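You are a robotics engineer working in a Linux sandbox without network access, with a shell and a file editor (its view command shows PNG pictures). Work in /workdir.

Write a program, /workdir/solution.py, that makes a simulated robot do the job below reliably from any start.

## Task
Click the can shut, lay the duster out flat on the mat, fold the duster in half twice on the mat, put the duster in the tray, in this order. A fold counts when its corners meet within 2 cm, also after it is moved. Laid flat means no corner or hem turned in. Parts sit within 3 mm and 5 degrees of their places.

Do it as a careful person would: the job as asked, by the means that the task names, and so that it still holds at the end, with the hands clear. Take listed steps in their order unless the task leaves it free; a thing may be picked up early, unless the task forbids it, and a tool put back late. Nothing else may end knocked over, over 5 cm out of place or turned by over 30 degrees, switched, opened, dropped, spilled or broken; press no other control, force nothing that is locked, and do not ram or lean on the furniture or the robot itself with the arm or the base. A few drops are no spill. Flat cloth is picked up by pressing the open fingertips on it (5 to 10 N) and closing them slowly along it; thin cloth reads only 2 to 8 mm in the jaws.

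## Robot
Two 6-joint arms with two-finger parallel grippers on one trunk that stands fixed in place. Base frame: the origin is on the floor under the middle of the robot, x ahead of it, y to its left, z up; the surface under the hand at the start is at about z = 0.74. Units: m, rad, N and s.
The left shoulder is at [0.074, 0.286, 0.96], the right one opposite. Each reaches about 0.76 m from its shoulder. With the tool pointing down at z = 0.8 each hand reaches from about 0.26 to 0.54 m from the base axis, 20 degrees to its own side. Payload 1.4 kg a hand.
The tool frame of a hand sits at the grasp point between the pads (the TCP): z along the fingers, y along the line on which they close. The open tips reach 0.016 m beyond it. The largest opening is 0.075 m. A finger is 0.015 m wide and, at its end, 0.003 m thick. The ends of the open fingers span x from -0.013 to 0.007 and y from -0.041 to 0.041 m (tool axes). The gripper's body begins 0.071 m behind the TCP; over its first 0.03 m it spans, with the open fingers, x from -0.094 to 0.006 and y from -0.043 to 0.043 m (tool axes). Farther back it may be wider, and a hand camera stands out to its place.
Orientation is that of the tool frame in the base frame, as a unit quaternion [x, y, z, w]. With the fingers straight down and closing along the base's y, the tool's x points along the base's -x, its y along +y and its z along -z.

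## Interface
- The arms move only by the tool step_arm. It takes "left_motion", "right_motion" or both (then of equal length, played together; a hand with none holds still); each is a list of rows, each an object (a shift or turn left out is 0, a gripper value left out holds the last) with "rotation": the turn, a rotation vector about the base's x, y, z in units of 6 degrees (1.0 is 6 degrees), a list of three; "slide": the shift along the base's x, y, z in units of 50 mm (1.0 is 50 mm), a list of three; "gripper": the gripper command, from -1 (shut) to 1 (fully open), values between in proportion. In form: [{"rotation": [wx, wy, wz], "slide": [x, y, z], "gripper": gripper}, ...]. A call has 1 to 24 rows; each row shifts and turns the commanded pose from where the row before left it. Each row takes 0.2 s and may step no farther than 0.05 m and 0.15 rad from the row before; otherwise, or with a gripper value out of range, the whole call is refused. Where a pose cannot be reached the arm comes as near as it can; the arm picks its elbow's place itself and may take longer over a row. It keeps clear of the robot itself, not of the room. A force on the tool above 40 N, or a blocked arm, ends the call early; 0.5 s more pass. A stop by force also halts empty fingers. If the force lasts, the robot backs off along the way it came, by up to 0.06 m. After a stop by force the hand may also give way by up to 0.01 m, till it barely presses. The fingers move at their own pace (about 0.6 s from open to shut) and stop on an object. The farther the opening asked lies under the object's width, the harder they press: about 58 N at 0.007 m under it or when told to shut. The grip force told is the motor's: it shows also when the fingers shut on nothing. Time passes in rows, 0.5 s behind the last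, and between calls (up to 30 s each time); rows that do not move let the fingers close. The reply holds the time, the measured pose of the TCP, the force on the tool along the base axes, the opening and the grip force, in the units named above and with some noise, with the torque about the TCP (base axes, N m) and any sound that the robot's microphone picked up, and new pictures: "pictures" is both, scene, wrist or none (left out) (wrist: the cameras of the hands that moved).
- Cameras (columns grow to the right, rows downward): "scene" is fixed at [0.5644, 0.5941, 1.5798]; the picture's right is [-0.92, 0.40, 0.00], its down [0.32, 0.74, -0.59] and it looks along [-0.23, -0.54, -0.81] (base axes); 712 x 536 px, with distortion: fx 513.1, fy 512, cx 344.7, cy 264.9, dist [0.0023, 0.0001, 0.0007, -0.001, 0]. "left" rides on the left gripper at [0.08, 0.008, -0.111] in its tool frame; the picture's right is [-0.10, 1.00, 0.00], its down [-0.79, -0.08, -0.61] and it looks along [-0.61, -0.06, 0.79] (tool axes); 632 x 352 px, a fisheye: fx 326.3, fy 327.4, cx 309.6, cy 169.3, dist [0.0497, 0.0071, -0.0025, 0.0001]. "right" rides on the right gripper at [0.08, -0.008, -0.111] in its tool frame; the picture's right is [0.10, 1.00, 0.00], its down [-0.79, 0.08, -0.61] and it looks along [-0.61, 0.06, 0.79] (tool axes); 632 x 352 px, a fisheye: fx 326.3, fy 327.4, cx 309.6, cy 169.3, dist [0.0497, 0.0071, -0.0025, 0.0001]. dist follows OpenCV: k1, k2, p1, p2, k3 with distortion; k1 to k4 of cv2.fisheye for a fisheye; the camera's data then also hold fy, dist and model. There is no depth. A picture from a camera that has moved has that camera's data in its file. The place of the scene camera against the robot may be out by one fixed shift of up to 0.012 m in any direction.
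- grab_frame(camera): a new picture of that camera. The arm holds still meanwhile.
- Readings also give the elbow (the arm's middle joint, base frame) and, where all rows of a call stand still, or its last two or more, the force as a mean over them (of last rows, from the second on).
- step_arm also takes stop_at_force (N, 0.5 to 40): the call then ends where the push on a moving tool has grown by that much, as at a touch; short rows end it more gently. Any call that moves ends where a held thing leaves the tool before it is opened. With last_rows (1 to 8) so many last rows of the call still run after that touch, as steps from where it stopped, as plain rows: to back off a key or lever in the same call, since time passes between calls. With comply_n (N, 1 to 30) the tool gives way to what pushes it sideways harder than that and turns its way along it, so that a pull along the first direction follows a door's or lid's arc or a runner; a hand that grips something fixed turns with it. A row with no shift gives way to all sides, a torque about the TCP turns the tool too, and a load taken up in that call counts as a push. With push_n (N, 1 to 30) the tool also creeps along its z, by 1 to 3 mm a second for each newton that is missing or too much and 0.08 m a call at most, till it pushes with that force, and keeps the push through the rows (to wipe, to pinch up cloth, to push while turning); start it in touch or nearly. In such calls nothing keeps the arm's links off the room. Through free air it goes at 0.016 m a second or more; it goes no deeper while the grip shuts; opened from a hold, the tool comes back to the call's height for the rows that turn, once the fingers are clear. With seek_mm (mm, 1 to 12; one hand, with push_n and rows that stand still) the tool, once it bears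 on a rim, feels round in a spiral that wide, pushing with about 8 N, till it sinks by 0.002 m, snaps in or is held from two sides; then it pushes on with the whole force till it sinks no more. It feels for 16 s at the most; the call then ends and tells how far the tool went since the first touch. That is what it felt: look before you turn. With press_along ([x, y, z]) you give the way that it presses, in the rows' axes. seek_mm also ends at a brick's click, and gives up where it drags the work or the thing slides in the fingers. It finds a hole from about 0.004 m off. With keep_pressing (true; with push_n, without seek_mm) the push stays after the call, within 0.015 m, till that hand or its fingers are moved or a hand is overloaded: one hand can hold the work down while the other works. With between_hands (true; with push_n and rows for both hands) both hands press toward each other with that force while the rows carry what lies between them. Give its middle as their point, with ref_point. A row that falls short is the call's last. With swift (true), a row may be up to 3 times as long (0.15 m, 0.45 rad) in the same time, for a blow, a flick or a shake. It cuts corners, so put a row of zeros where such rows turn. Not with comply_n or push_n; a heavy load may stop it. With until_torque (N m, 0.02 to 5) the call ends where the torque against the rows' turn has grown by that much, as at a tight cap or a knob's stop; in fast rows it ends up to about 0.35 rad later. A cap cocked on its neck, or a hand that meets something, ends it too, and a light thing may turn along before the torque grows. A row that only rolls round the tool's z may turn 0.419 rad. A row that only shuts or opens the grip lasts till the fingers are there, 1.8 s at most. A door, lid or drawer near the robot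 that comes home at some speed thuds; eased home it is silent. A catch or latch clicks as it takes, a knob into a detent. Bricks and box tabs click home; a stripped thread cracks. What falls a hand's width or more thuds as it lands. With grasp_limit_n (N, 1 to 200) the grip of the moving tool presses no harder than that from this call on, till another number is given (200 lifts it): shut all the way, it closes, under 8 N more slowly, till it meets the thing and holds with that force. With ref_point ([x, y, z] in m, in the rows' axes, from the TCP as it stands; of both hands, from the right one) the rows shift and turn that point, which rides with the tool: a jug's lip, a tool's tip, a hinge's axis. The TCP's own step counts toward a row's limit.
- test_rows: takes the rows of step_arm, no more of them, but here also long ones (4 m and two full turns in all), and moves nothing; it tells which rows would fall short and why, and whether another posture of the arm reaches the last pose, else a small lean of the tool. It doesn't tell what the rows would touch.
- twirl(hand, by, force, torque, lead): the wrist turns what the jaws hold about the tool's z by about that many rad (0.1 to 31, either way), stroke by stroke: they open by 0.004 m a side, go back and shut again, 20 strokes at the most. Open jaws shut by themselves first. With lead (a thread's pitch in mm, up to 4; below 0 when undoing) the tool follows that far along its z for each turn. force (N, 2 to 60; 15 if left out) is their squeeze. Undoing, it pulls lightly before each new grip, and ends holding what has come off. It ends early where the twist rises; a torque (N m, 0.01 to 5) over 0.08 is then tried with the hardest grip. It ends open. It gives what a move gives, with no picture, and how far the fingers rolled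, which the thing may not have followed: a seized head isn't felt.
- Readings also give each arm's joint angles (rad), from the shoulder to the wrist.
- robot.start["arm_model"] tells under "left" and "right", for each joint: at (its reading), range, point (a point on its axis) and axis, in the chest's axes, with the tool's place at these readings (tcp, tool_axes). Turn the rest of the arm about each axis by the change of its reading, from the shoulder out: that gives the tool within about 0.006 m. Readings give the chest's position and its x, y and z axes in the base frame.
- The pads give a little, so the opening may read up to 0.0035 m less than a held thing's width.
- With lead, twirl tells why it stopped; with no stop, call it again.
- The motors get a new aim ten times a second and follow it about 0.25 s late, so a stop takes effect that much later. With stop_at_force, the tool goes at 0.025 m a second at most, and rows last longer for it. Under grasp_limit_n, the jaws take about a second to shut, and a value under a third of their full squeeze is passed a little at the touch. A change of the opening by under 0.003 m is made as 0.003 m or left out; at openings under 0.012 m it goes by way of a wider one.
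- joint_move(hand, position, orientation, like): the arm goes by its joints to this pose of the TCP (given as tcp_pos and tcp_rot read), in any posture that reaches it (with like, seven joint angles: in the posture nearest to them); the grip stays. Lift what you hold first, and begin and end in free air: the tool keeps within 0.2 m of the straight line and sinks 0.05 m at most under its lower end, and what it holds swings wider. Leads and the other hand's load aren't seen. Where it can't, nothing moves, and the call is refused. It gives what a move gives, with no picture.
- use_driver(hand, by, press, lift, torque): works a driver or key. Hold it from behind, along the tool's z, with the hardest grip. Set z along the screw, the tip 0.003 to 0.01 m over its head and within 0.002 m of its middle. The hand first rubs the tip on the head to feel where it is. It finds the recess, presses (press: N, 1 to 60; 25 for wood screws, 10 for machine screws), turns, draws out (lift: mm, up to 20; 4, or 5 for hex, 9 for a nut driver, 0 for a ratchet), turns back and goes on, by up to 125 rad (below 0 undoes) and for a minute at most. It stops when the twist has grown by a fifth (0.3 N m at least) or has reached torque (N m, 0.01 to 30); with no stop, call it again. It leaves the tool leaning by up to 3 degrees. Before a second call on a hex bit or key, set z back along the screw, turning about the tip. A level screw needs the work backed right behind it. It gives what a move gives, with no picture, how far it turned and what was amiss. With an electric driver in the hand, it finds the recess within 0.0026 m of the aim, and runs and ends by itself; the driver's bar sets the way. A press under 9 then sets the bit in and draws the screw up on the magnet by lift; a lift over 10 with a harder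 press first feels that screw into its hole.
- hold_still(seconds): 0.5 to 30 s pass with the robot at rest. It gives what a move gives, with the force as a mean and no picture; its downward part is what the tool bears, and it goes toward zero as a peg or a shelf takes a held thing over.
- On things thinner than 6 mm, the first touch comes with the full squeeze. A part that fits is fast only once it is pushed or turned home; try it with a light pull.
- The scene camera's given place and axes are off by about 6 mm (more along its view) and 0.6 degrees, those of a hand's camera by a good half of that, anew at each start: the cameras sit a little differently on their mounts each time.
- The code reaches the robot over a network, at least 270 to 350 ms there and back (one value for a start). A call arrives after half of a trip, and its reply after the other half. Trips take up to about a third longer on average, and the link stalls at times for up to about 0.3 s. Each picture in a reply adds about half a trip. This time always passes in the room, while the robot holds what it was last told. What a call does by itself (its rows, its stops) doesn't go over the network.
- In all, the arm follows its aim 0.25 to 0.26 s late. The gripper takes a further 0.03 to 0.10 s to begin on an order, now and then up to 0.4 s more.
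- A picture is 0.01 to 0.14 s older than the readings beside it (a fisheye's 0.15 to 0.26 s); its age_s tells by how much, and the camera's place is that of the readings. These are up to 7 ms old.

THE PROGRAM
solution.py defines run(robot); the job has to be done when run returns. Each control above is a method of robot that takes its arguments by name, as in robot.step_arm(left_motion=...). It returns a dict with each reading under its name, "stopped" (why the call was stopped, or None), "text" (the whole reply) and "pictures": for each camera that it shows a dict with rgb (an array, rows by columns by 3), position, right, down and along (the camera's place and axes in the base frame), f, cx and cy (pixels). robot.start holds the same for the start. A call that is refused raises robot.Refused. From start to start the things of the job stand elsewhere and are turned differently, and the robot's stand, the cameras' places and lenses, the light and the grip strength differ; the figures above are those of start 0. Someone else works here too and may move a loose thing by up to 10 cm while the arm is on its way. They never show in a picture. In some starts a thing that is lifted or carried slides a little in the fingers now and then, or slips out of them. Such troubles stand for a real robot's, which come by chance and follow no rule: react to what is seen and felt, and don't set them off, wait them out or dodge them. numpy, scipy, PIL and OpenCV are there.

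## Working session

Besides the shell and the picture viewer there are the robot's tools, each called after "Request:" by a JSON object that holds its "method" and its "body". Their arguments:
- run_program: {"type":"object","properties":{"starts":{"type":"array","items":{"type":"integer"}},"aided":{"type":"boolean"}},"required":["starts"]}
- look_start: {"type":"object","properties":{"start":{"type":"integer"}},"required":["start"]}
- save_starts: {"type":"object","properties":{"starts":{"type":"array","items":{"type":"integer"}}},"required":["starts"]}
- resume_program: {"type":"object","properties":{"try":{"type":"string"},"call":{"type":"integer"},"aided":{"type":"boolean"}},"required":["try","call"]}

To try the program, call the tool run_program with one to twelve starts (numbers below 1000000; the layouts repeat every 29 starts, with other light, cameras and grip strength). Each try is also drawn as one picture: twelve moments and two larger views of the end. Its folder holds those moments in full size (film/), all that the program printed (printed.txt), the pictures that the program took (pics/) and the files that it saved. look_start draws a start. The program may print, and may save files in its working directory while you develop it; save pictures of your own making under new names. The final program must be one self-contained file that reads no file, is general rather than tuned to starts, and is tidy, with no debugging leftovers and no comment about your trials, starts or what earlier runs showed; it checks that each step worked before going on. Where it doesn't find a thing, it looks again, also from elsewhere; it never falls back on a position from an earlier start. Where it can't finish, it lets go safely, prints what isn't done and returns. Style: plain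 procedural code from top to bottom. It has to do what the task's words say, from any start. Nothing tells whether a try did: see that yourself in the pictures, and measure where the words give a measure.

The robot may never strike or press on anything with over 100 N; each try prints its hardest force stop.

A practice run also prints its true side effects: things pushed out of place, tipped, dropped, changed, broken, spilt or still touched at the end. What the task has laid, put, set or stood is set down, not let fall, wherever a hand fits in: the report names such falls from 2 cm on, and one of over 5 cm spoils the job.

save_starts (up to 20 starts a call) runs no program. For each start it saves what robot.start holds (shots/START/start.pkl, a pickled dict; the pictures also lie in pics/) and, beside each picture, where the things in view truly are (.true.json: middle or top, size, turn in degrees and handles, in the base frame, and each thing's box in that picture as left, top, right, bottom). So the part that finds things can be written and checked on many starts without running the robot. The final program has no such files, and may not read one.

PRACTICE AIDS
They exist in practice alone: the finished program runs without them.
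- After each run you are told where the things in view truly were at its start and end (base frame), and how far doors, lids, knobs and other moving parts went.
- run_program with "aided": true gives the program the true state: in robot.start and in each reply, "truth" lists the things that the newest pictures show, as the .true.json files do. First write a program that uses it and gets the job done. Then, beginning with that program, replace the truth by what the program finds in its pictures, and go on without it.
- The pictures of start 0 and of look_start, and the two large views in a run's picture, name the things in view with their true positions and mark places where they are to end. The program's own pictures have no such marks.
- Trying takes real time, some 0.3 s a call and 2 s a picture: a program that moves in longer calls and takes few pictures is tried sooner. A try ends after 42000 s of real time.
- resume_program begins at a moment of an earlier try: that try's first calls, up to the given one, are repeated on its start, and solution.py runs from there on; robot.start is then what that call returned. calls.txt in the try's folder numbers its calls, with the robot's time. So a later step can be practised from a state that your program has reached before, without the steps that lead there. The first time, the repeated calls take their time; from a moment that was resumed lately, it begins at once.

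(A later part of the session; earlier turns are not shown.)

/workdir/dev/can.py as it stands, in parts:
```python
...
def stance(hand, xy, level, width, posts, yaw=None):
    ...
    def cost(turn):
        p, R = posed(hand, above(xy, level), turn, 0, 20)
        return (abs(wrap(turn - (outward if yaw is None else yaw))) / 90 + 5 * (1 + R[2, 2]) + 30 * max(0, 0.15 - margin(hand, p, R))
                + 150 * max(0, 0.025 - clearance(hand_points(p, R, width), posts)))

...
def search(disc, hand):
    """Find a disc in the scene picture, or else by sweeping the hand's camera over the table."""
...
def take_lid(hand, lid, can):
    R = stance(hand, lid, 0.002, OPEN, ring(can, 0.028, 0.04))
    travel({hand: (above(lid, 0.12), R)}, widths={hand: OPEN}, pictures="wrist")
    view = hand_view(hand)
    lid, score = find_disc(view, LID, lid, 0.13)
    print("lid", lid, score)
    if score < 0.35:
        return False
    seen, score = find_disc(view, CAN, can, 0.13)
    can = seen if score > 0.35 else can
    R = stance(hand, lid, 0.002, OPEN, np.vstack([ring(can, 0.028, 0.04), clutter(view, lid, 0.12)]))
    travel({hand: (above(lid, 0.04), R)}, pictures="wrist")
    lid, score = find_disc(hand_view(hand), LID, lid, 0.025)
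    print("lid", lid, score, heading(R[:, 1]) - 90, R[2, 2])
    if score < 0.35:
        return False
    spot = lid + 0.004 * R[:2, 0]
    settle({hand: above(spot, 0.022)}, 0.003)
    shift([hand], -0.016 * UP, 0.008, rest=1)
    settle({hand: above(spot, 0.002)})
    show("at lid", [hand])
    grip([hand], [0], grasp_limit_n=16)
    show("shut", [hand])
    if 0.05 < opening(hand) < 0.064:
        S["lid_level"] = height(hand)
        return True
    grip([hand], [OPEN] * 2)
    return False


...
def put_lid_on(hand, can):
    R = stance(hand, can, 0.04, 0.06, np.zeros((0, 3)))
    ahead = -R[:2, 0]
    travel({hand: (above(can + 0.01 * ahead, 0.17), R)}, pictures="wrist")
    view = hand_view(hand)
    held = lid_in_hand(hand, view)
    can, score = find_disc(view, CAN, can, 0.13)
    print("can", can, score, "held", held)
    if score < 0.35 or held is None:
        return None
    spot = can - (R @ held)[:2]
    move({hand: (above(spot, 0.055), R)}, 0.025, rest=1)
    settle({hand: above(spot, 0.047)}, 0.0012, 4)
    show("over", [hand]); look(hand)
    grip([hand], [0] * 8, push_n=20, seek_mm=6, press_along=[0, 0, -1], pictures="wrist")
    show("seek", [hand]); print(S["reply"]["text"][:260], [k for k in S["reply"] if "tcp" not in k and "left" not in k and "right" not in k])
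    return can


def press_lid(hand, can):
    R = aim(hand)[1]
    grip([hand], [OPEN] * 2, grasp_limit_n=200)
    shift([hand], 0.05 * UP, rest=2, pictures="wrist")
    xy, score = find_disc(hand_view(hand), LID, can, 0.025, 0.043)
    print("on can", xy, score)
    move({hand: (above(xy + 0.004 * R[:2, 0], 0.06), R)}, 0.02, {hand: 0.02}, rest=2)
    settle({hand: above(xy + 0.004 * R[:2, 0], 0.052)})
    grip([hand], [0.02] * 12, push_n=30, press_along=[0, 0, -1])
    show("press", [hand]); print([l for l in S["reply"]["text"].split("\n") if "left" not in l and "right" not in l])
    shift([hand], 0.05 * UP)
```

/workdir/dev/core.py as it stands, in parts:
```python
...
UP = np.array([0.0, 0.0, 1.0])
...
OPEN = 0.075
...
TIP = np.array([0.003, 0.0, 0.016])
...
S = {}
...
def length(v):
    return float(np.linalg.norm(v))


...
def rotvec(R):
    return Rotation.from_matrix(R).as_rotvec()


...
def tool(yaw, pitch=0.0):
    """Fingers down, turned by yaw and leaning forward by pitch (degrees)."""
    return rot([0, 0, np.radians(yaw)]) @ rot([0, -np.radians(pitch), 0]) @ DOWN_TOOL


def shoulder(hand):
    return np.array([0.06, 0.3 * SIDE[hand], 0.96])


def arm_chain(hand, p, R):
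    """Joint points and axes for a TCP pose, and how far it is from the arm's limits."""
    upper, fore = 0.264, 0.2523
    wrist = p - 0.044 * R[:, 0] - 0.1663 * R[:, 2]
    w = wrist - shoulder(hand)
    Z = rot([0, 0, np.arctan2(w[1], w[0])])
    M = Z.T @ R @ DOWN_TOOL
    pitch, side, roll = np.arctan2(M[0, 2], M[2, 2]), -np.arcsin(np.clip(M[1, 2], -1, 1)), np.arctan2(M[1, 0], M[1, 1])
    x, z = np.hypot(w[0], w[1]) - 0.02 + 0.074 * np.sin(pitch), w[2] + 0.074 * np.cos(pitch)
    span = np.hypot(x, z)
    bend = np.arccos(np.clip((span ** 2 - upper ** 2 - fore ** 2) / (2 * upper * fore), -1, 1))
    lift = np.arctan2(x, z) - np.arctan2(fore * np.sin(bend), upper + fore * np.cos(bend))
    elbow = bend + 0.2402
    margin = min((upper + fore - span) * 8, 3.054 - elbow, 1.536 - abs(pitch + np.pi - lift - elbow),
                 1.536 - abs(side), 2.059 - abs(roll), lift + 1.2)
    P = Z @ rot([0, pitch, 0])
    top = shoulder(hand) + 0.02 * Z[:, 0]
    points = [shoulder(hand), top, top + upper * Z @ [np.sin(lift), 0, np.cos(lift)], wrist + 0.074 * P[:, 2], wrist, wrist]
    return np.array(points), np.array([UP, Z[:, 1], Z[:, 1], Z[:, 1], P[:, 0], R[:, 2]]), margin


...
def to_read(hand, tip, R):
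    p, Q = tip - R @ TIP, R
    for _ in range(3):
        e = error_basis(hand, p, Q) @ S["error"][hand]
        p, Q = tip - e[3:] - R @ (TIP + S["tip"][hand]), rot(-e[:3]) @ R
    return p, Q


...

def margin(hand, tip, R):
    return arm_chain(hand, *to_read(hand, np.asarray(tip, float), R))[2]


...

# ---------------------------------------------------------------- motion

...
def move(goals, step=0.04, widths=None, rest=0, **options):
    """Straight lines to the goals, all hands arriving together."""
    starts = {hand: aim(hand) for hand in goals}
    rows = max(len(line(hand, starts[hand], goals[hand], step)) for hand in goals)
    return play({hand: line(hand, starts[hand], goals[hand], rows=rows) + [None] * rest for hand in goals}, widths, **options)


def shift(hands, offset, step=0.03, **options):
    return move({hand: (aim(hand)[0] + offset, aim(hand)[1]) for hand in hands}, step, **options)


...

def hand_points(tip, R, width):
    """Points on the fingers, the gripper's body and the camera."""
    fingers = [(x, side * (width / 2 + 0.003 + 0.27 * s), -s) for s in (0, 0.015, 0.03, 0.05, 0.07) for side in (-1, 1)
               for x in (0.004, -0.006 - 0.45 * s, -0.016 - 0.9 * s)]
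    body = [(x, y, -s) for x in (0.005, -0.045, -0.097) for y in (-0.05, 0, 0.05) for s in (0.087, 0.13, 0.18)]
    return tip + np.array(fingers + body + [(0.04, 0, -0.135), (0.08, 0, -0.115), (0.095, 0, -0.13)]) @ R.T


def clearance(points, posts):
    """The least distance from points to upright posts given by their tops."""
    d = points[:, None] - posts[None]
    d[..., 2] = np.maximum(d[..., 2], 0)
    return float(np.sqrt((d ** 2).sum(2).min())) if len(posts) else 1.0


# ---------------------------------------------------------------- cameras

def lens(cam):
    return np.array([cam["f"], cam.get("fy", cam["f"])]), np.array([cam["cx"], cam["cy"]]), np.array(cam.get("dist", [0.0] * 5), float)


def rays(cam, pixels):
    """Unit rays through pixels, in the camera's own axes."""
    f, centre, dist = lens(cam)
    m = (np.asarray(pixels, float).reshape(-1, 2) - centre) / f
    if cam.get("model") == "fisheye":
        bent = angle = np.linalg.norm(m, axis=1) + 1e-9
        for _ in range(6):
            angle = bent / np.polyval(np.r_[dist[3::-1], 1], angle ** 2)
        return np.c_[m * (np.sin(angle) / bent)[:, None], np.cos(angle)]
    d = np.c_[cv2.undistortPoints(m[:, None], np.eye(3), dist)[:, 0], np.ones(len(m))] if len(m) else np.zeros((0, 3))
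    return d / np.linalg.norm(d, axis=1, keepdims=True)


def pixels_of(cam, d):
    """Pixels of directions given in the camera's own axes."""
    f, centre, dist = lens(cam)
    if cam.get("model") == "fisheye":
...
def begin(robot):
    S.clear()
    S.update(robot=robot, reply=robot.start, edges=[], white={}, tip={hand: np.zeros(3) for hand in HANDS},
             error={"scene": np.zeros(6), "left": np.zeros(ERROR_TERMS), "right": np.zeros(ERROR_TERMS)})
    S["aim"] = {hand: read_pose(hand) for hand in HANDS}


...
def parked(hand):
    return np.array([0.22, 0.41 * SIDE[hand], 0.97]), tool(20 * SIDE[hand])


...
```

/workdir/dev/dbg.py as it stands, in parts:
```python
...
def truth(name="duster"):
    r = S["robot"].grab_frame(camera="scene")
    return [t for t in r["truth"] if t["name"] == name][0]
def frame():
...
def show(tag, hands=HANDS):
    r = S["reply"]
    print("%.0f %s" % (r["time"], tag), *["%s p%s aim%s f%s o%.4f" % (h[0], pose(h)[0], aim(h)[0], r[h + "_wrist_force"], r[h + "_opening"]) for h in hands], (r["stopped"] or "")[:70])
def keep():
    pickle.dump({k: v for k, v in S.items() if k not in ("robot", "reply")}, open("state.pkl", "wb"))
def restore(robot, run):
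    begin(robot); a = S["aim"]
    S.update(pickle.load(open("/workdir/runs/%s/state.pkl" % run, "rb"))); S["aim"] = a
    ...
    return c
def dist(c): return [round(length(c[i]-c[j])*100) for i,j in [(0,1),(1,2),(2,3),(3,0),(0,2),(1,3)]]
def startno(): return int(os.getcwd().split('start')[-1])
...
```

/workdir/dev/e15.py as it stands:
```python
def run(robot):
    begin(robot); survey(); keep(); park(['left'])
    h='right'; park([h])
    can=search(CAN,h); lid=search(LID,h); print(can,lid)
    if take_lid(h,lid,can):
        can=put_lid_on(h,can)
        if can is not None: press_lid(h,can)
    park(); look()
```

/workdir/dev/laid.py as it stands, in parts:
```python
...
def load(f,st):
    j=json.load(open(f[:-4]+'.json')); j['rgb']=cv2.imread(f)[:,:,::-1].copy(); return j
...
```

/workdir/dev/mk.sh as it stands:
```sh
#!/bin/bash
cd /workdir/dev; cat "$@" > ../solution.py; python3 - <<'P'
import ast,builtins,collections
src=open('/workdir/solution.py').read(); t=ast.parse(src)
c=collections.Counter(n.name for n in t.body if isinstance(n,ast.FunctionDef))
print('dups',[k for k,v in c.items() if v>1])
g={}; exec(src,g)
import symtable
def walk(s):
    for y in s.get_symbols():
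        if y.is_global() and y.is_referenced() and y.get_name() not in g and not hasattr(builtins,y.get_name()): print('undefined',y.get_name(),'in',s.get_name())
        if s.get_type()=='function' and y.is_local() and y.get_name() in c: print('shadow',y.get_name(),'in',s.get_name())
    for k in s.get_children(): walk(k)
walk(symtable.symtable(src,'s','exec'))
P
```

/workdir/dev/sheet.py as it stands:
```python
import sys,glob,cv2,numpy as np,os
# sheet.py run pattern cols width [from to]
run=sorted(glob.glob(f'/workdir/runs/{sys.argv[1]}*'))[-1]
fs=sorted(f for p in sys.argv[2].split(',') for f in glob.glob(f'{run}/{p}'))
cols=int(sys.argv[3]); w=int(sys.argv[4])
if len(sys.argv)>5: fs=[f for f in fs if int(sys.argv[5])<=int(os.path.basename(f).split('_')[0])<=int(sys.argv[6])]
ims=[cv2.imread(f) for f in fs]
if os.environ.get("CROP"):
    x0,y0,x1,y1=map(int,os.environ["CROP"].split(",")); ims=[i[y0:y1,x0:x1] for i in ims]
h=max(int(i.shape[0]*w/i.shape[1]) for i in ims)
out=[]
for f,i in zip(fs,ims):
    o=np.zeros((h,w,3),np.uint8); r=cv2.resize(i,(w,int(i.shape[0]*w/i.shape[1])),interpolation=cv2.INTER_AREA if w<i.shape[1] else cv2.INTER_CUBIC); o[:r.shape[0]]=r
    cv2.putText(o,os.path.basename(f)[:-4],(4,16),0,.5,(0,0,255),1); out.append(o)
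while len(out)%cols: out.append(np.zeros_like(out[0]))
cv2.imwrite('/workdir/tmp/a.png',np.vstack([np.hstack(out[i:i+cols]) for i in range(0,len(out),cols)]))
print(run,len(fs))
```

Request:
{"method": "run_program", "body": {"starts": [0,15,28], "aided": true}}

```text
start 0: the program ran to its end; ended at 77 s after 35 calls; force stops 0; side effects: none; picture: runs/020_start0/film.png
truly, at the start (base frame, m): wax can middle [0.321, -0.156, 0.759], turned -100.0 degrees; wax can lid middle [0.328, -0.326, 0.746], turned 99.0 degrees; duster middle [0.478, -0.141, 0.76], its own corners [[0.409, -0.117, 0.741], [0.409, -0.22, 0.752], [0.515, -0.112, 0.741], [0.473, -0.033, 0.742]], 24% lying open; mat top [0.41, 0.055, 0.74], turned -90.0 degrees; tray top [0.426, 0.296, 0.744], turned -91.0 degrees; crayon middle [0.321, -0.411, 0.748], turned -20.0 degrees; tray middle [0.426, 0.296, 0.755], turned -91.0 degrees
truly, at the end (base frame, m): wax can middle [0.315, -0.146, 0.759], turned -98.0 degrees; wax can lid middle [0.315, -0.146, 0.777], turned 121.0 degrees; duster middle [0.478, -0.141, 0.76], its own corners [[0.409, -0.117, 0.741], [0.409, -0.22, 0.752], [0.515, -0.112, 0.741], [0.473, -0.033, 0.742]], 24% lying open; mat top [0.41, 0.055, 0.74], turned -90.0 degrees; tray top [0.426, 0.296, 0.744], turned -91.0 degrees; crayon middle [0.321, -0.411, 0.748], turned -20.0 degrees; tray middle [0.426, 0.296, 0.755], turned -91.0 degrees; blue shorts middle [0.425, -0.675, 0.766], its own corners (two of the hem, then the upper outer ends) [[0.453, -0.598, 0.741], [0.461, -0.775, 0.741], [0.42, -0.664, 0.761], [0.45, -0.655, 0.768]], the middle of its top edge [0.465, -0.604, 0.765], 21% lying open
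[ 0.325 -0.156] [ 0.331 -0.324]
lid [ 0.327 -0.329] 0.8117749691009521
lid [ 0.328 -0.328] 0.8626914024353027 8.799162874365607 -1.0
37 at lid r p[ 0.323 -0.329  0.742] aim[ 0.325 -0.332  0.738] f[-1.4, -0.5, 1.8] o0.0751 
39 shut r p[ 0.323 -0.33   0.742] aim[ 0.325 -0.332  0.738] f[-1.6, -0.2, 1.7] o0.0577 
in hand 0.6257877349853516
can [ 0.321 -0.156] 0.7922227382659912 held [-0.005  0.001 -0.01 ]
50 over r p[ 0.315 -0.16   0.785] aim[ 0.316 -0.163  0.783] f[0.0, 0.3, -0.7] o0.0577 
60 seek r p[ 0.317 -0.159  0.74 ] aim[ 0.317 -0.159  0.74 ] f[-0.1, 1.1, 3.1] o0.0555 stopped in row 8 (right hand): it sank and bears again, or is held fro
time: 59.6
left_tcp_pos: [0.2222, 0.4079, 0.9812]
left_tcp_rot: [-0.131, 0.991, -0.012, 0.003]
left_wrist_force: [-0.4, 0.3, -0.3]
left_mean force: [-1.32, -1.52, -1.55]
left_moment: [0.01, -0.02, 0.0]
left_opening: 0.0751
left_gripper_force: 0.1
left_joint an ['stopped', 'text', 'time', 'chest position', 'chest axes', 'heard', 'truth', 'pictures']
on can [ 0.322 -0.155] 0.7228211164474487
72 press r p[ 0.323 -0.155  0.781] aim[ 0.323 -0.156  0.781] f[-3.0, 0.0, 29.6] o0.0196 
['time: 71.6', 'chest position: [-0.0005, 0.0002, 0.9599]', 'chest axes: [[1.0, 0.0, 0.0004], [0.0, 1.0, -0.0002], [-0.0004, 0.0002, 1.0]]']

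start 15: the program ran to its end; ended at 75 s after 31 calls; force stops 0; side effects: none; picture: runs/020_start15/film.png
truly, at the start (base frame, m): wax can middle [0.212, -0.103, 0.759], turned 34.0 degrees; wax can lid middle [0.344, -0.216, 0.746], turned -109.0 degrees; duster middle [0.517, -0.18, 0.759], its own corners [[0.463, -0.181, 0.741], [0.438, -0.257, 0.751], [0.563, -0.149, 0.741], [0.533, -0.083, 0.746]], 25% lying open; mat top [0.41, 0.105, 0.74], turned -90.0 degrees; tray top [0.363, 0.381, 0.744], turned -71.0 degrees; crayon middle [0.321, -0.361, 0.748], turned -20.0 degrees; tray middle [0.363, 0.381, 0.755], turned -71.0 degrees
truly, at the end (base frame, m): wax can middle [0.212, -0.103, 0.759], turned 34.0 degrees; wax can lid middle [0.214, -0.091, 0.781], turned -53.0 degrees; duster middle [0.517, -0.18, 0.759], its own corners [[0.463, -0.181, 0.741], [0.438, -0.257, 0.751], [0.563, -0.149, 0.741], [0.533, -0.083, 0.746]], 25% lying open; mat top [0.41, 0.105, 0.74], turned -90.0 degrees; tray top [0.363, 0.381, 0.744], turned -71.0 degrees; crayon middle [0.321, -0.361, 0.748], turned -20.0 degrees; tray middle [0.363, 0.381, 0.755], turned -71.0 degrees; blue shorts middle [0.425, -0.625, 0.766], its own corners (two of the hem, then the upper outer ends) [[0.453, -0.548, 0.741], [0.461, -0.725, 0.741], [0.42, -0.614, 0.761], [0.45, -0.605, 0.768]], the middle of its top edge [0.465, -0.554, 0.765], 21% lying open
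[ 0.212 -0.106] [ 0.346 -0.218]
lid [ 0.346 -0.218] 0.8237325549125671
lid [ 0.345 -0.218] 0.883429765701294 0.9378150541878227 -1.0
35 at lid r p[ 0.34  -0.218  0.741] aim[ 0.337 -0.22   0.735] f[0.0, 0.3, 2.0] o0.0750 
38 shut r p[ 0.34  -0.219  0.74 ] aim[ 0.337 -0.22   0.735] f[-0.4, 0.5, 1.5] o0.0578 
in hand 0.7663379311561584
can [ 0.211 -0.106] 0.8473537564277649 held [-0.004  0.001 -0.012]
48 over r p[ 0.21  -0.106  0.8  ] aim[ 0.207 -0.123  0.742] f[0.6, -0.3, 0.7] o0.0576 
61 seek r p[ 0.21  -0.106  0.8  ] aim[ 0.21  -0.106  0.8  ] f[-0.8, 0.1, 1.3] o0.0576 
time: 61.0
left_tcp_pos: [0.22, 0.411, 0.9858]
left_tcp_rot: [-0.14, 0.99, 0.012, -0.024]
left_wrist_force: [-1.1, -1.5, -2.4]
left_mean force: [-1.8, -1.65, -1.62]
left_moment: [0.0, -0.03, -0.03]
left_opening: 0.075
left_gripper_force: 0.1
left_joint angles: ['stopped', 'text', 'time', 'chest position', 'chest axes', 'truth', 'pictures']
on can [ 0.211 -0.106] 0.0
69 press r p[ 0.208 -0.11   0.792] aim[ 0.208 -0.11   0.792] f[-1.6, -0.9, 29.2] o0.0201 
['time: 69.4', 'chest position: [-0.0001, 0.0003, 0.96]', 'chest axes: [[1.0, 0.0, 0.0002], [0.0, 1.0, -0.0001], [-0.0002, 0.0001, 1.0]]']

start 28: the program ran to its end; ended at 41 s after 17 calls; force stops 0; side effects: none; picture: runs/020_start28/film.png
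truly, at the start (base frame, m): wax can middle [0.283, -0.196, 0.759], turned -30.0 degrees; wax can lid middle [0.217, -0.286, 0.746], turned 5.0 degrees; duster middle [0.441, -0.258, 0.759], its own corners [[0.388, -0.242, 0.741], [0.371, -0.327, 0.752], [0.492, -0.225, 0.742], [0.449, -0.146, 0.744]], 24% lying open; mat top [0.36, 0.005, 0.74], turned -90.0 degrees; tray top [0.429, 0.245, 0.744], turned -64.0 degrees; crayon middle [0.271, -0.461, 0.748], turned -20.0 degrees; tray middle [0.429, 0.245, 0.755], turned -64.0 degrees
truly, at the end (base frame, m): wax can middle [0.283, -0.196, 0.759], turned -30.0 degrees; wax can lid middle [0.217, -0.286, 0.746], turned 5.0 degrees; duster middle [0.441, -0.258, 0.759], its own corners [[0.388, -0.242, 0.741], [0.371, -0.327, 0.752], [0.492, -0.225, 0.742], [0.449, -0.146, 0.744]], 24% lying open; mat top [0.36, 0.005, 0.74], turned -90.0 degrees; tray top [0.429, 0.245, 0.744], turned -64.0 degrees; crayon middle [0.271, -0.461, 0.748], turned -20.0 degrees; tray middle [0.429, 0.245, 0.755], turned -64.0 degrees
[ 0.279 -0.202] [ 0.212 -0.29 ]
lid [ 0.211 -0.292] 0.7568039894104004
lid [ 0.211 -0.293] 0.8320229649543762 -11.941138637380433 -1.0
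32 at lid r p[ 0.212 -0.291  0.861] aim[ 0.212 -0.292  0.764] f[-1.6, -1.1, -0.3] o0.0751 
37 shut r p[ 0.213 -0.292  0.861] aim[ 0.212 -0.292  0.764] f[-0.8, -0.8, 0.0] o0.0000
```

```bash
cd /workdir/dev; cat ../runs/020_start0/calls.txt | tr '\n' ';'; echo; cat ../runs/020_start28/calls.txt | tr '\n' ';'; python3 sheet.py 020_start0 'pics/*right.png' 3 480 8 99
```

```text
1 3.3 s step_arm;2 3.7 s grab_frame;3 6.8 s step_arm;4 9.6 s step_arm;5 13.3 s step_arm;6 16.2 s step_arm;7 20.1 s step_arm;8 23.8 s step_arm;9 24.1 s grab_frame;10 25.0 s grab_frame;11 27.9 s step_arm;12 31.2 s step_arm;13 32.7 s step_arm;14 34.0 s step_arm;15 35.6 s step_arm;16 36.9 s step_arm;17 39.1 s step_arm;18 42.4 s step_arm;19 44.9 s step_arm;20 46.1 s step_arm;21 47.4 s step_arm;22 48.6 s step_arm;23 49.9 s step_arm;24 50.2 s grab_frame;25 59.6 s step_arm;26 61.2 s step_arm;27 62.9 s step_arm;28 64.6 s step_arm;29 65.9 s step_arm;30 67.1 s step_arm;31 68.4 s step_arm;32 71.6 s step_arm;33 72.9 s step_arm;34 75.9 s step_arm;35 76.3 s grab_frame;
1 3.5 s step_arm;2 3.9 s grab_frame;3 7.0 s step_arm;4 9.8 s step_arm;5 13.4 s step_arm;6 16.2 s step_arm;7 20.4 s step_arm;8 24.0 s step_arm;9 24.4 s grab_frame;10 25.2 s grab_frame;11 28.1 s step_arm;12 30.1 s step_arm;13 31.5 s step_arm;14 37.1 s step_arm;15 38.8 s step_arm;16 40.8 s step_arm;17 41.1 s grab_frame;/workdir/runs/020_start0 6
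```

View /workdir/tmp/a.png

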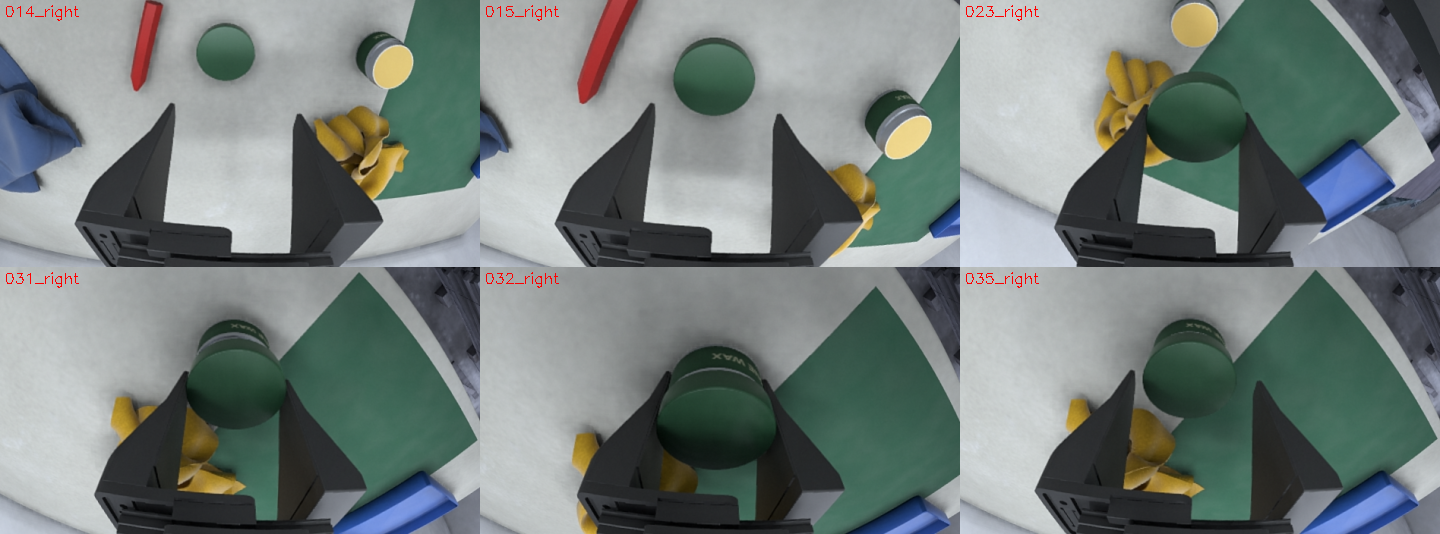

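View /workdir/runs/020_start28/film.png

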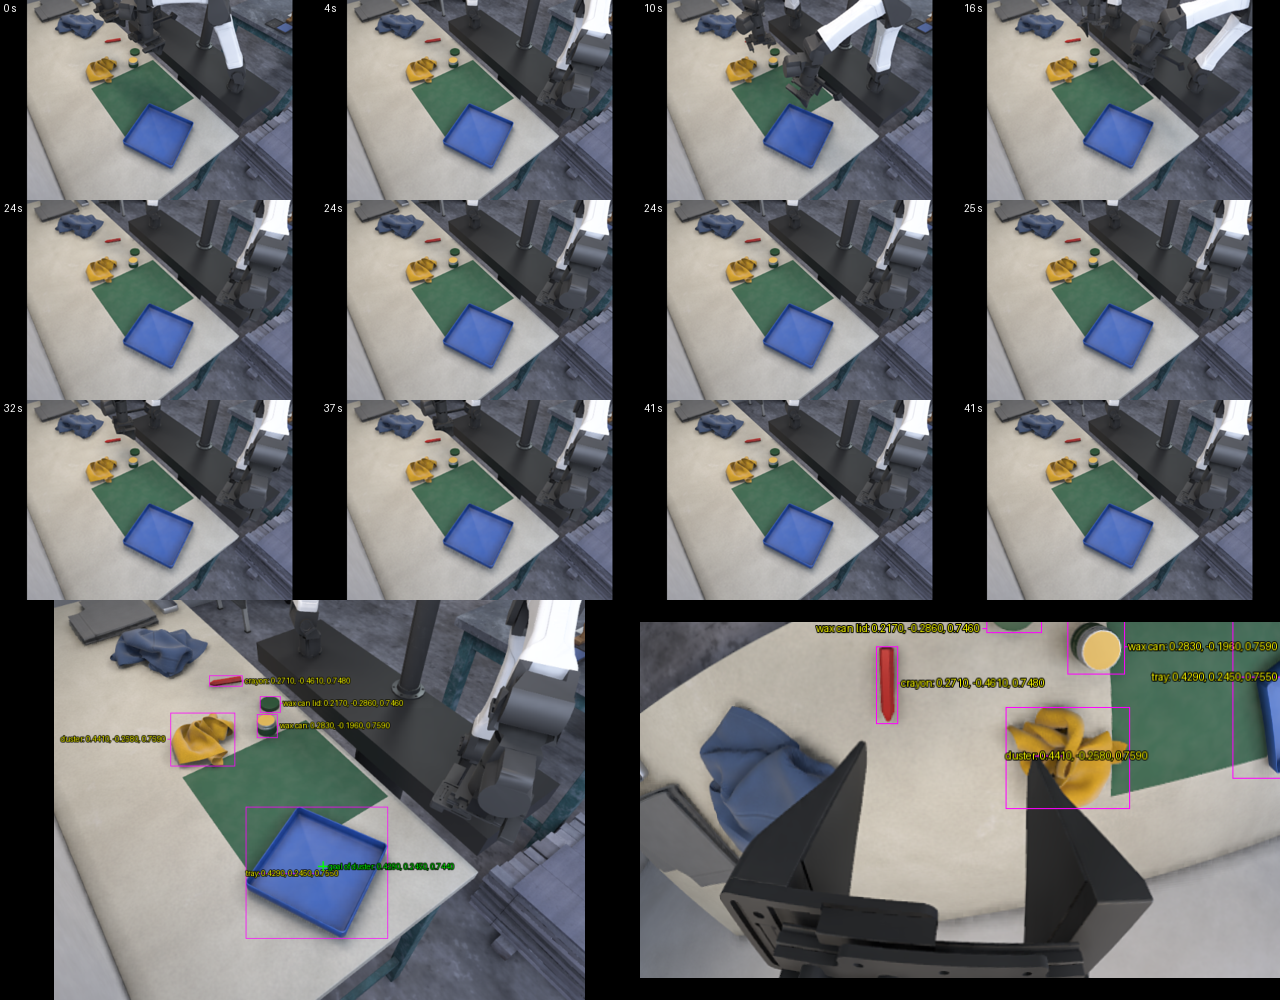

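```bash
cd /workdir/dev; cat > e16.py <<'E'
def run(robot):
    begin(robot); h='right'
    move({h:(np.array([0.33,-0.25,0.95]),tool(0)),'left':parked('left')},rest=2)
    out=[]
    def test(tip,R):
        p0,R0=S['aim'][h]; p,Q=to_read(h,np.array(tip),R)
        rows=[{"slide":((p-p0)*[0,0,0]/0.05).tolist(),"rotation":(rotvec(Q@R0.T)/np.radians(6)).tolist()},{"slide":((p-p0)*[1,1,0]/0.05).tolist()},{"slide":((p-p0)*[0,0,1]/0.05).tolist()}]
        r=robot.test_rows(right_motion=rows); return r['text']
    for y in (-0.3,-0.1,0.05):
        for yaw,pitch in ((0,0),(0,-15),(0,15),(45,0),(90,0),(-45,0),(-90,0),(110,0)):
            for x in (0.18,0.2,0.22,0.24,0.26,0.28):
                t=test([x,y,0.742],tool(yaw,pitch)); out.append((x,y,yaw,pitch,t))
    pickle.dump(out,open('probe.pkl','wb')); print(out[0],out[5])
E
./mk.sh core.py things.py can.py dbg.py e16.py
```

```text
dups []
shadow margin in arm_chain
shadow dist in rays
shadow dist in pixels_of
shadow run in restore
```

Request:
{"method": "run_program", "body": {"starts": [0], "aided": true}}

```text
start 0: the program ran to its end; ended at 53 s after 145 calls; force stops 0; side effects: none; picture: runs/021_start0/film.png
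truly, at the start (base frame, m): wax can middle [0.321, -0.156, 0.759], turned -100.0 degrees; wax can lid middle [0.328, -0.326, 0.746], turned 99.0 degrees; duster middle [0.478, -0.141, 0.76], its own corners [[0.409, -0.117, 0.741], [0.409, -0.22, 0.752], [0.515, -0.112, 0.741], [0.473, -0.033, 0.742]], 24% lying open; mat top [0.41, 0.055, 0.74], turned -90.0 degrees; tray top [0.426, 0.296, 0.744], turned -91.0 degrees; crayon middle [0.321, -0.411, 0.748], turned -20.0 degrees; tray middle [0.426, 0.296, 0.755], turned -91.0 degrees
truly, at the end (base frame, m): wax can middle [0.321, -0.156, 0.759], turned -100.0 degrees; wax can lid middle [0.328, -0.326, 0.746], turned 99.0 degrees; duster middle [0.478, -0.141, 0.76], its own corners [[0.409, -0.117, 0.741], [0.409, -0.22, 0.752], [0.515, -0.112, 0.741], [0.473, -0.033, 0.742]], 24% lying open; mat top [0.41, 0.055, 0.74], turned -90.0 degrees; tray top [0.426, 0.296, 0.744], turned -91.0 degrees; crayon middle [0.321, -0.411, 0.748], turned -20.0 degrees; tray middle [0.426, 0.296, 0.755], turned -91.0 degrees
(0.18, -0.3, 0, 0, "right hand would fall short: row 3 (row 3: the arm would meet the robot's body; short by 0.17 m and 0.0 rad; no clear posture reaches the last pose from here; it does with the tool turned by [-0.192, 0.192, 0.0] rad about the base axes)") (0.28, -0.3, 0, 0, 'every row is in reach')
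```

```bash
cd /workdir/dev; python3 - <<'E'
import pickle,re,collections
o=pickle.load(open('../runs/021_start0/probe.pkl','rb'))
d=collections.defaultdict(list)
for x,y,yaw,pitch,t in o:
    m=re.search(r'row (\d): ([^;]*); short by ([\d.]+) m and ([\d.]+)',t)
    d[(y,yaw,pitch)].append('ok' if 'every' in t else (m.group(1)+m.group(2).split()[-1][:4]+m.group(3) if m else t[:80]))
for k,v in d.items(): print(k,v)
E
```

```text
(-0.3, 0, 0) ['3body0.17', '3body0.152', '3body0.11', 'ok', 'ok', 'ok']
(-0.3, 0, -15) ['3body0.125', 'ok', 'ok', 'ok', 'ok', 'ok']
(-0.3, 0, 15) ['3body0.202', '3body0.193', '3body0.182', '3body0.157', '3body0.024', '3body0.021']
(-0.3, 45, 0) ['3body0.118', '3body0.08', 'ok', 'ok', 'ok', 'ok']
(-0.3, 90, 0) ['3body0.178', '3body0.116', '3body0.064', 'ok', 'ok', 'ok']
(-0.3, -45, 0) ['3body0.118', '3body0.08', 'ok', 'ok', 'ok', 'ok']
(-0.3, -90, 0) ['3body0.182', '3body0.116', '3body0.064', 'ok', 'ok', 'ok']
(-0.3, 110, 0) ['3body0.203', '3body0.155', '3body0.083', '3body0.058', 'ok', 'ok']
(-0.1, 0, 0) ['ok', 'ok', 'ok', 'ok', 'ok', 'ok']
(-0.1, 0, -15) ['ok', 'ok', 'ok', 'ok', 'ok', 'ok']
(-0.1, 0, 15) ['3body0.069', '3body0.023', '3body0.023', '3body0.023', '3body0.023', '3body0.019']
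(-0.1, 45, 0) ['3body0.116', '3body0.082', 'ok', 'ok', 'ok', 'ok']
(-0.1, 90, 0) ['3body0.116', '3body0.116', '3body0.06', 'ok', 'ok', 'ok']
(-0.1, -45, 0) ['3body0.116', '3body0.077', 'ok', 'ok', 'ok', 'ok']
(-0.1, -90, 0) ['2shou0.085', '2shou0.073', '2shou0.063', '2shou0.053', '2shou0.042', '2shou0.034']
(-0.1, 110, 0) ['3body0.116', '3body0.116', '3body0.083', '3body0.057', 'ok', 'ok']
(0.05, 0, 0) ['ok', 'ok', 'ok', 'ok', 'ok', 'ok']
(0.05, 0, -15) ['ok', 'ok', '2shou0.035', '2shou0.079', '2shou0.131', '2shou0.174']
(0.05, 0, 15) ['3body0.067', '3body0.022', '3body0.022', '3body0.022', '3body0.022', '3body0.019']
(0.05, 45, 0) ['3body0.116', '3body0.082', 'ok', 'ok', 'ok', '2shou0.019']
(0.05, 90, 0) ['3body0.116', '3body0.116', '3body0.06', 'ok', 'ok', '2shou0.01']
(0.05, -45, 0) ['3body0.116', '3body0.082', 'ok', 'ok', 'ok', 'ok']
(0.05, -90, 0) ['2shou0.214', '2shou0.204', '2shou0.195', '2shou0.188', '2shou0.181', '2shou0.173']
(0.05, 110, 0) ['3body0.117', '3body0.117', '3body0.084', '3body0.057', 'ok', 'ok']
```

```bash
cd /workdir/dev; python3 - <<'E'
s=open('core.py').read()
old=s[s.index("def margin("):s.index("# ---------------------------------------------------------------- motion")]
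hp=s[s.index("def hand_points("):s.index("# ---------------------------------------------------------------- cameras")]
s=s.replace(hp,"")
new='''def hand_points(tip, R, width):
    """Points on the fingers, the gripper's body and, last, the camera."""
    fingers = [(x, side * (width / 2 + 0.003 + 0.27 * s), -s) for s in (0, 0.015, 0.03, 0.05, 0.07) for side in (-1, 1)
               for x in (0.004, -0.006 - 0.45 * s, -0.016 - 0.9 * s)]
    body = [(x, y, -s) for x in (0.005, -0.045, -0.097) for y in (-0.05, 0, 0.05) for s in (0.087, 0.13, 0.18)]
    return tip + np.array(fingers + body + [(0.04, 0, -0.135), (0.08, 0, -0.121)]) @ R.T


def clearance(points, posts):
    """The least distance from points to upright posts given by their tops."""
    d = points[:, None] - posts[None]
    d[..., 2] = np.maximum(d[..., 2], 0)
    return float(np.sqrt((d ** 2).sum(2).min())) if len(posts) else 1.0


def margin(hand, tip, R):
    """How easily a pose is reached: below 0 not at all, from 0.2 on freely. The robot's own beam and post count."""
    p, Q = to_read(hand, np.asarray(tip, float), R)
    points = hand_points(p + Q @ TIP, Q, OPEN)
    beam = np.maximum(points[:, 0] - 0.172, points[:, 2] - 0.86).min()
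    post = length((points[-1] - shoulder(hand))[:2]) - 0.095
    return min(arm_chain(hand, p, Q)[2], 16 * beam, 16 * post)


def posed(hand, tip, yaw, lean=0.0, most=35.0):
    """A pose at this point that the arm reaches with ease, leaning as nearly as it can by lean."""
    tip, best = np.asarray(tip, float), None
    for pitch in sorted(np.arange(-20, most + 0.1, 2.5), key=lambda pitch: abs(pitch - lean)):
        room = min(margin(hand, tip, tool(yaw, pitch)), 0.2)
        if best is None or room > best[0]:
            best = room, tool(yaw, pitch)
        if room >= 0.2:
            break
    return tip, best[1]


'''
s=s.replace(old,new)
s=s.replace("np.cos(lift)], wrist + 0.074 * P[:, 2], wrist, wrist]\n    return np.array(points), np.array([UP, Z[:, 1], Z[:, 1], Z[:, 1], P[:, 0], R[:, 2]]), margin","np.cos(lift)], wrist + 0.074 * P[:, 2], wrist, wrist]\n    return np.array(points), np.array([UP, Z[:, 1], Z[:, 1], Z[:, 1], P[:, 0], R[:, 2]]), room")
s=s.replace("""    margin = min((upper + fore - span) * 8, 3.054 - elbow, 1.536 - abs(pitch + np.pi - lift - elbow),
                 1.536""","""    room = min((upper + fore - span) * 8, 3.054 - elbow, 1.536 - abs(pitch + np.pi - lift - elbow),
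               1.536""")
open('core.py','w').write(s)
s=open('can.py').read()
s=s.replace("grasp_limit_n=16","grasp_limit_n=24").replace("push_n=20, seek_mm=6","push_n=8, seek_mm=6")
s=s.replace("""print(S["reply"]["text"][:260], [k for k in S["reply"] if "tcp" not in k and "left" not in k and "right" not in k])""","""print(S["reply"]["stopped"], S["reply"].get("heard"))""")
s=s.replace("""print([l for l in S["reply"]["text"].split("\\n") if "left" not in l and "right" not in l])
    shift([hand], 0.05 * UP)""","""print(S["reply"].get("heard"), truth("wax can")["centre"], truth("wax can lid")["centre"])
    shift([hand], 0.05 * UP, 0.015, rest=1); show("up", [hand]); print(truth("wax can")["centre"], truth("wax can lid")["centre"])""")
s=s.replace("""    print("on can", xy, score)""","""    print("on can", xy, score, truth("wax can")["centre"], truth("wax can lid")["centre"])""")
s=s.replace("30 * max(0, 0.15 - margin","30 * max(0, 0.2 - margin")
open('can.py','w').write(s)
s=open('dbg.py').read()
s=s.replace("def dist(c)","def dists(c)").replace("dist(c)","dists(c)").replace("def restore(robot, run)","def restore(robot, name)").replace("% run,","% name,")
s=s.replace("""    r = S["robot"].grab_frame(camera="scene")
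    return [t for t in r["truth"] if t["name"] == name][0]""","""    for cam in ("scene", "right", "left"):
        r = [t for t in S["robot"].grab_frame(camera=cam)["truth"] if t["name"] == name]
        if r: return r[0]
    return {"centre": None}""")
s=s.replace("""(r["stopped"] or "")[:70])""","""(r["stopped"] or "")[24:90])""")
open('dbg.py','w').write(s)
E
./mk.sh core.py things.py can.py dbg.py e15.py
```

```text
dups []
```

Request:
{"method": "run_program", "body": {"starts": [0,15,28], "aided": true}}

```text
start 0: the program ran to its end; ended at 72 s after 38 calls; force stops 0; side effects: none; picture: runs/022_start0/film.png
truly, at the start (base frame, m): wax can middle [0.321, -0.156, 0.759], turned -100.0 degrees; wax can lid middle [0.328, -0.326, 0.746], turned 99.0 degrees; duster middle [0.478, -0.141, 0.76], its own corners [[0.409, -0.117, 0.741], [0.409, -0.22, 0.752], [0.515, -0.112, 0.741], [0.473, -0.033, 0.742]], 24% lying open; mat top [0.41, 0.055, 0.74], turned -90.0 degrees; tray top [0.426, 0.296, 0.744], turned -91.0 degrees; crayon middle [0.321, -0.411, 0.748], turned -20.0 degrees; tray middle [0.426, 0.296, 0.755], turned -91.0 degrees
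truly, at the end (base frame, m): wax can middle [0.321, -0.156, 0.759], turned -100.0 degrees; wax can lid middle [0.321, -0.156, 0.777], turned 119.0 degrees; duster middle [0.478, -0.141, 0.76], its own corners [[0.409, -0.117, 0.741], [0.409, -0.22, 0.752], [0.515, -0.112, 0.741], [0.473, -0.033, 0.742]], 24% lying open; mat top [0.41, 0.055, 0.74], turned -90.0 degrees; tray top [0.426, 0.296, 0.744], turned -91.0 degrees; crayon middle [0.321, -0.411, 0.748], turned -20.0 degrees; tray middle [0.426, 0.296, 0.755], turned -91.0 degrees; blue shorts middle [0.425, -0.675, 0.766], its own corners (two of the hem, then the upper outer ends) [[0.453, -0.598, 0.741], [0.461, -0.775, 0.741], [0.42, -0.664, 0.761], [0.45, -0.655, 0.768]], the middle of its top edge [0.465, -0.604, 0.765], 21% lying open
[ 0.324 -0.155] [ 0.33  -0.323]
lid [ 0.327 -0.328] 0.8258460164070129
lid [ 0.327 -0.328] 0.8591567277908325 9.083340608446974 -1.0
36 at lid r p[ 0.324 -0.328  0.743] aim[ 0.319 -0.331  0.737] f[0.1, 0.6, 1.4] o0.0751 
38 shut r p[ 0.324 -0.329  0.742] aim[ 0.319 -0.331  0.737] f[0.7, -0.1, 4.6] o0.0577 
in hand 0.6357425451278687
can [ 0.319 -0.156] 0.7860861420631409 held [-0.003  0.001 -0.01 ]
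49 over r p[ 0.317 -0.158  0.786] aim[ 0.315 -0.161  0.782] f[0.6, 1.2, 0.0] o0.0577 
53 seek r p[ 0.319 -0.157  0.771] aim[ 0.319 -0.157  0.771] f[0.4, 0.7, 4.0] o0.0577 hand): it sank and bears again, or is held from two sides; the com
stopped in row 8 (right hand): it sank and bears again, or is held from two sides; the commanded pose is now the measured one None
on can [ 0.322 -0.155] 0.7756216526031494 [0.321, -0.156, 0.759] [0.321, -0.156, 0.779]
64 press r p[ 0.318 -0.157  0.781] aim[ 0.318 -0.157  0.781] f[-2.1, -1.2, 30.5] o0.0204 
snap [0.321, -0.156, 0.759] [0.321, -0.156, 0.777]
67 up r p[ 0.315 -0.158  0.786] aim[ 0.318 -0.157  0.831] f[0.9, 0.2, -1.2] o0.0204 
[0.321, -0.156, 0.759] [0.321, -0.156, 0.777]

start 15: the program ran to its end; ended at 84 s after 37 calls; force stops 0; side effects: none; picture: runs/022_start15/film.png
truly, at the start (base frame, m): wax can middle [0.212, -0.103, 0.759], turned 34.0 degrees; wax can lid middle [0.344, -0.216, 0.746], turned -109.0 degrees; duster middle [0.517, -0.18, 0.759], its own corners [[0.463, -0.181, 0.741], [0.438, -0.257, 0.751], [0.563, -0.149, 0.741], [0.533, -0.083, 0.746]], 25% lying open; mat top [0.41, 0.105, 0.74], turned -90.0 degrees; tray top [0.363, 0.381, 0.744], turned -71.0 degrees; crayon middle [0.321, -0.361, 0.748], turned -20.0 degrees; tray middle [0.363, 0.381, 0.755], turned -71.0 degrees
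truly, at the end (base frame, m): wax can middle [0.213, -0.104, 0.759], turned 34.0 degrees; wax can lid middle [0.213, -0.104, 0.777], turned -81.0 degrees; duster middle [0.517, -0.18, 0.759], its own corners [[0.463, -0.181, 0.741], [0.438, -0.257, 0.751], [0.563, -0.149, 0.741], [0.533, -0.083, 0.746]], 25% lying open; mat top [0.41, 0.105, 0.74], turned -90.0 degrees; tray top [0.363, 0.381, 0.744], turned -71.0 degrees; crayon middle [0.321, -0.361, 0.748], turned -20.0 degrees; tray middle [0.363, 0.381, 0.755], turned -71.0 degrees; blue shorts middle [0.425, -0.625, 0.766], its own corners (two of the hem, then the upper outer ends) [[0.453, -0.548, 0.741], [0.461, -0.725, 0.741], [0.42, -0.614, 0.761], [0.45, -0.605, 0.768]], the middle of its top edge [0.465, -0.554, 0.765], 21% lying open
[ 0.212 -0.106] [ 0.345 -0.218]
lid [ 0.345 -0.219] 0.819915771484375
lid [ 0.345 -0.219] 0.8830779194831848 0.906525668650545 -1.0
36 at lid r p[ 0.34  -0.219  0.742] aim[ 0.337 -0.219  0.736] f[-0.4, 0.6, 1.2] o0.0750 
38 shut r p[ 0.34  -0.219  0.741] aim[ 0.337 -0.219  0.736] f[0.5, 0.3, 1.2] o0.0576 
in hand 0.8339293003082275
can [ 0.211 -0.105] 0.8250242471694946 held [-0.004  0.001 -0.011]
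44 over r p[ 0.207 -0.107  0.786] aim[ 0.207 -0.107  0.782] f[0.1, -1.4, 1.3] o0.0576 
63 seek r p[ 0.208 -0.107  0.77 ] aim[ 0.209 -0.107  0.77 ] f[2.4, 1.6, 8.9] o0.0576 
None None
on can [ 0.215 -0.106] 0.6934219598770142 [0.213, -0.104, 0.759] [0.213, -0.104, 0.779]
76 press r p[ 0.213 -0.104  0.783] aim[ 0.213 -0.104  0.783] f[0.9, -2.1, 31.0] o0.0202 
snap [0.213, -0.104, 0.759] [0.213, -0.104, 0.777]
79 up r p[ 0.209 -0.109  0.797] aim[ 0.213 -0.104  0.833] f[1.8, 0.3, -1.6] o0.0202 
[0.213, -0.104, 0.759] [0.213, -0.104, 0.777]

start 28: the program ran to its end; ended at 32 s after 13 calls; force stops 0; side effects: none; picture: runs/022_start28/film.png
truly, at the start (base frame, m): wax can middle [0.283, -0.196, 0.759], turned -30.0 degrees; wax can lid middle [0.217, -0.286, 0.746], turned 5.0 degrees; duster middle [0.441, -0.258, 0.759], its own corners [[0.388, -0.242, 0.741], [0.371, -0.327, 0.752], [0.492, -0.225, 0.742], [0.449, -0.146, 0.744]], 24% lying open; mat top [0.36, 0.005, 0.74], turned -90.0 degrees; tray top [0.429, 0.245, 0.744], turned -64.0 degrees; crayon middle [0.271, -0.461, 0.748], turned -20.0 degrees; tray middle [0.429, 0.245, 0.755], turned -64.0 degrees
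truly, at the end (base frame, m): wax can middle [0.283, -0.196, 0.759], turned -30.0 degrees; wax can lid middle [0.217, -0.286, 0.746], turned 5.0 degrees; duster middle [0.441, -0.258, 0.759], its own corners [[0.388, -0.242, 0.741], [0.371, -0.327, 0.752], [0.492, -0.225, 0.742], [0.449, -0.146, 0.744]], 24% lying open; mat top [0.36, 0.005, 0.74], turned -90.0 degrees; tray top [0.429, 0.245, 0.744], turned -64.0 degrees; crayon middle [0.271, -0.461, 0.748], turned -20.0 degrees; tray middle [0.429, 0.245, 0.755], turned -64.0 degrees; blue shorts middle [0.375, -0.725, 0.766], its own corners (two of the hem, then the upper outer ends) [[0.403, -0.648, 0.741], [0.411, -0.825, 0.741], [0.37, -0.714, 0.761], [0.4, -0.705, 0.768]], the middle of its top edge [0.415, -0.654, 0.765], 21% lying open
[ 0.279 -0.202] [ 0.212 -0.291]
lid [ 0.24  -0.164] 0.18907184898853302
```

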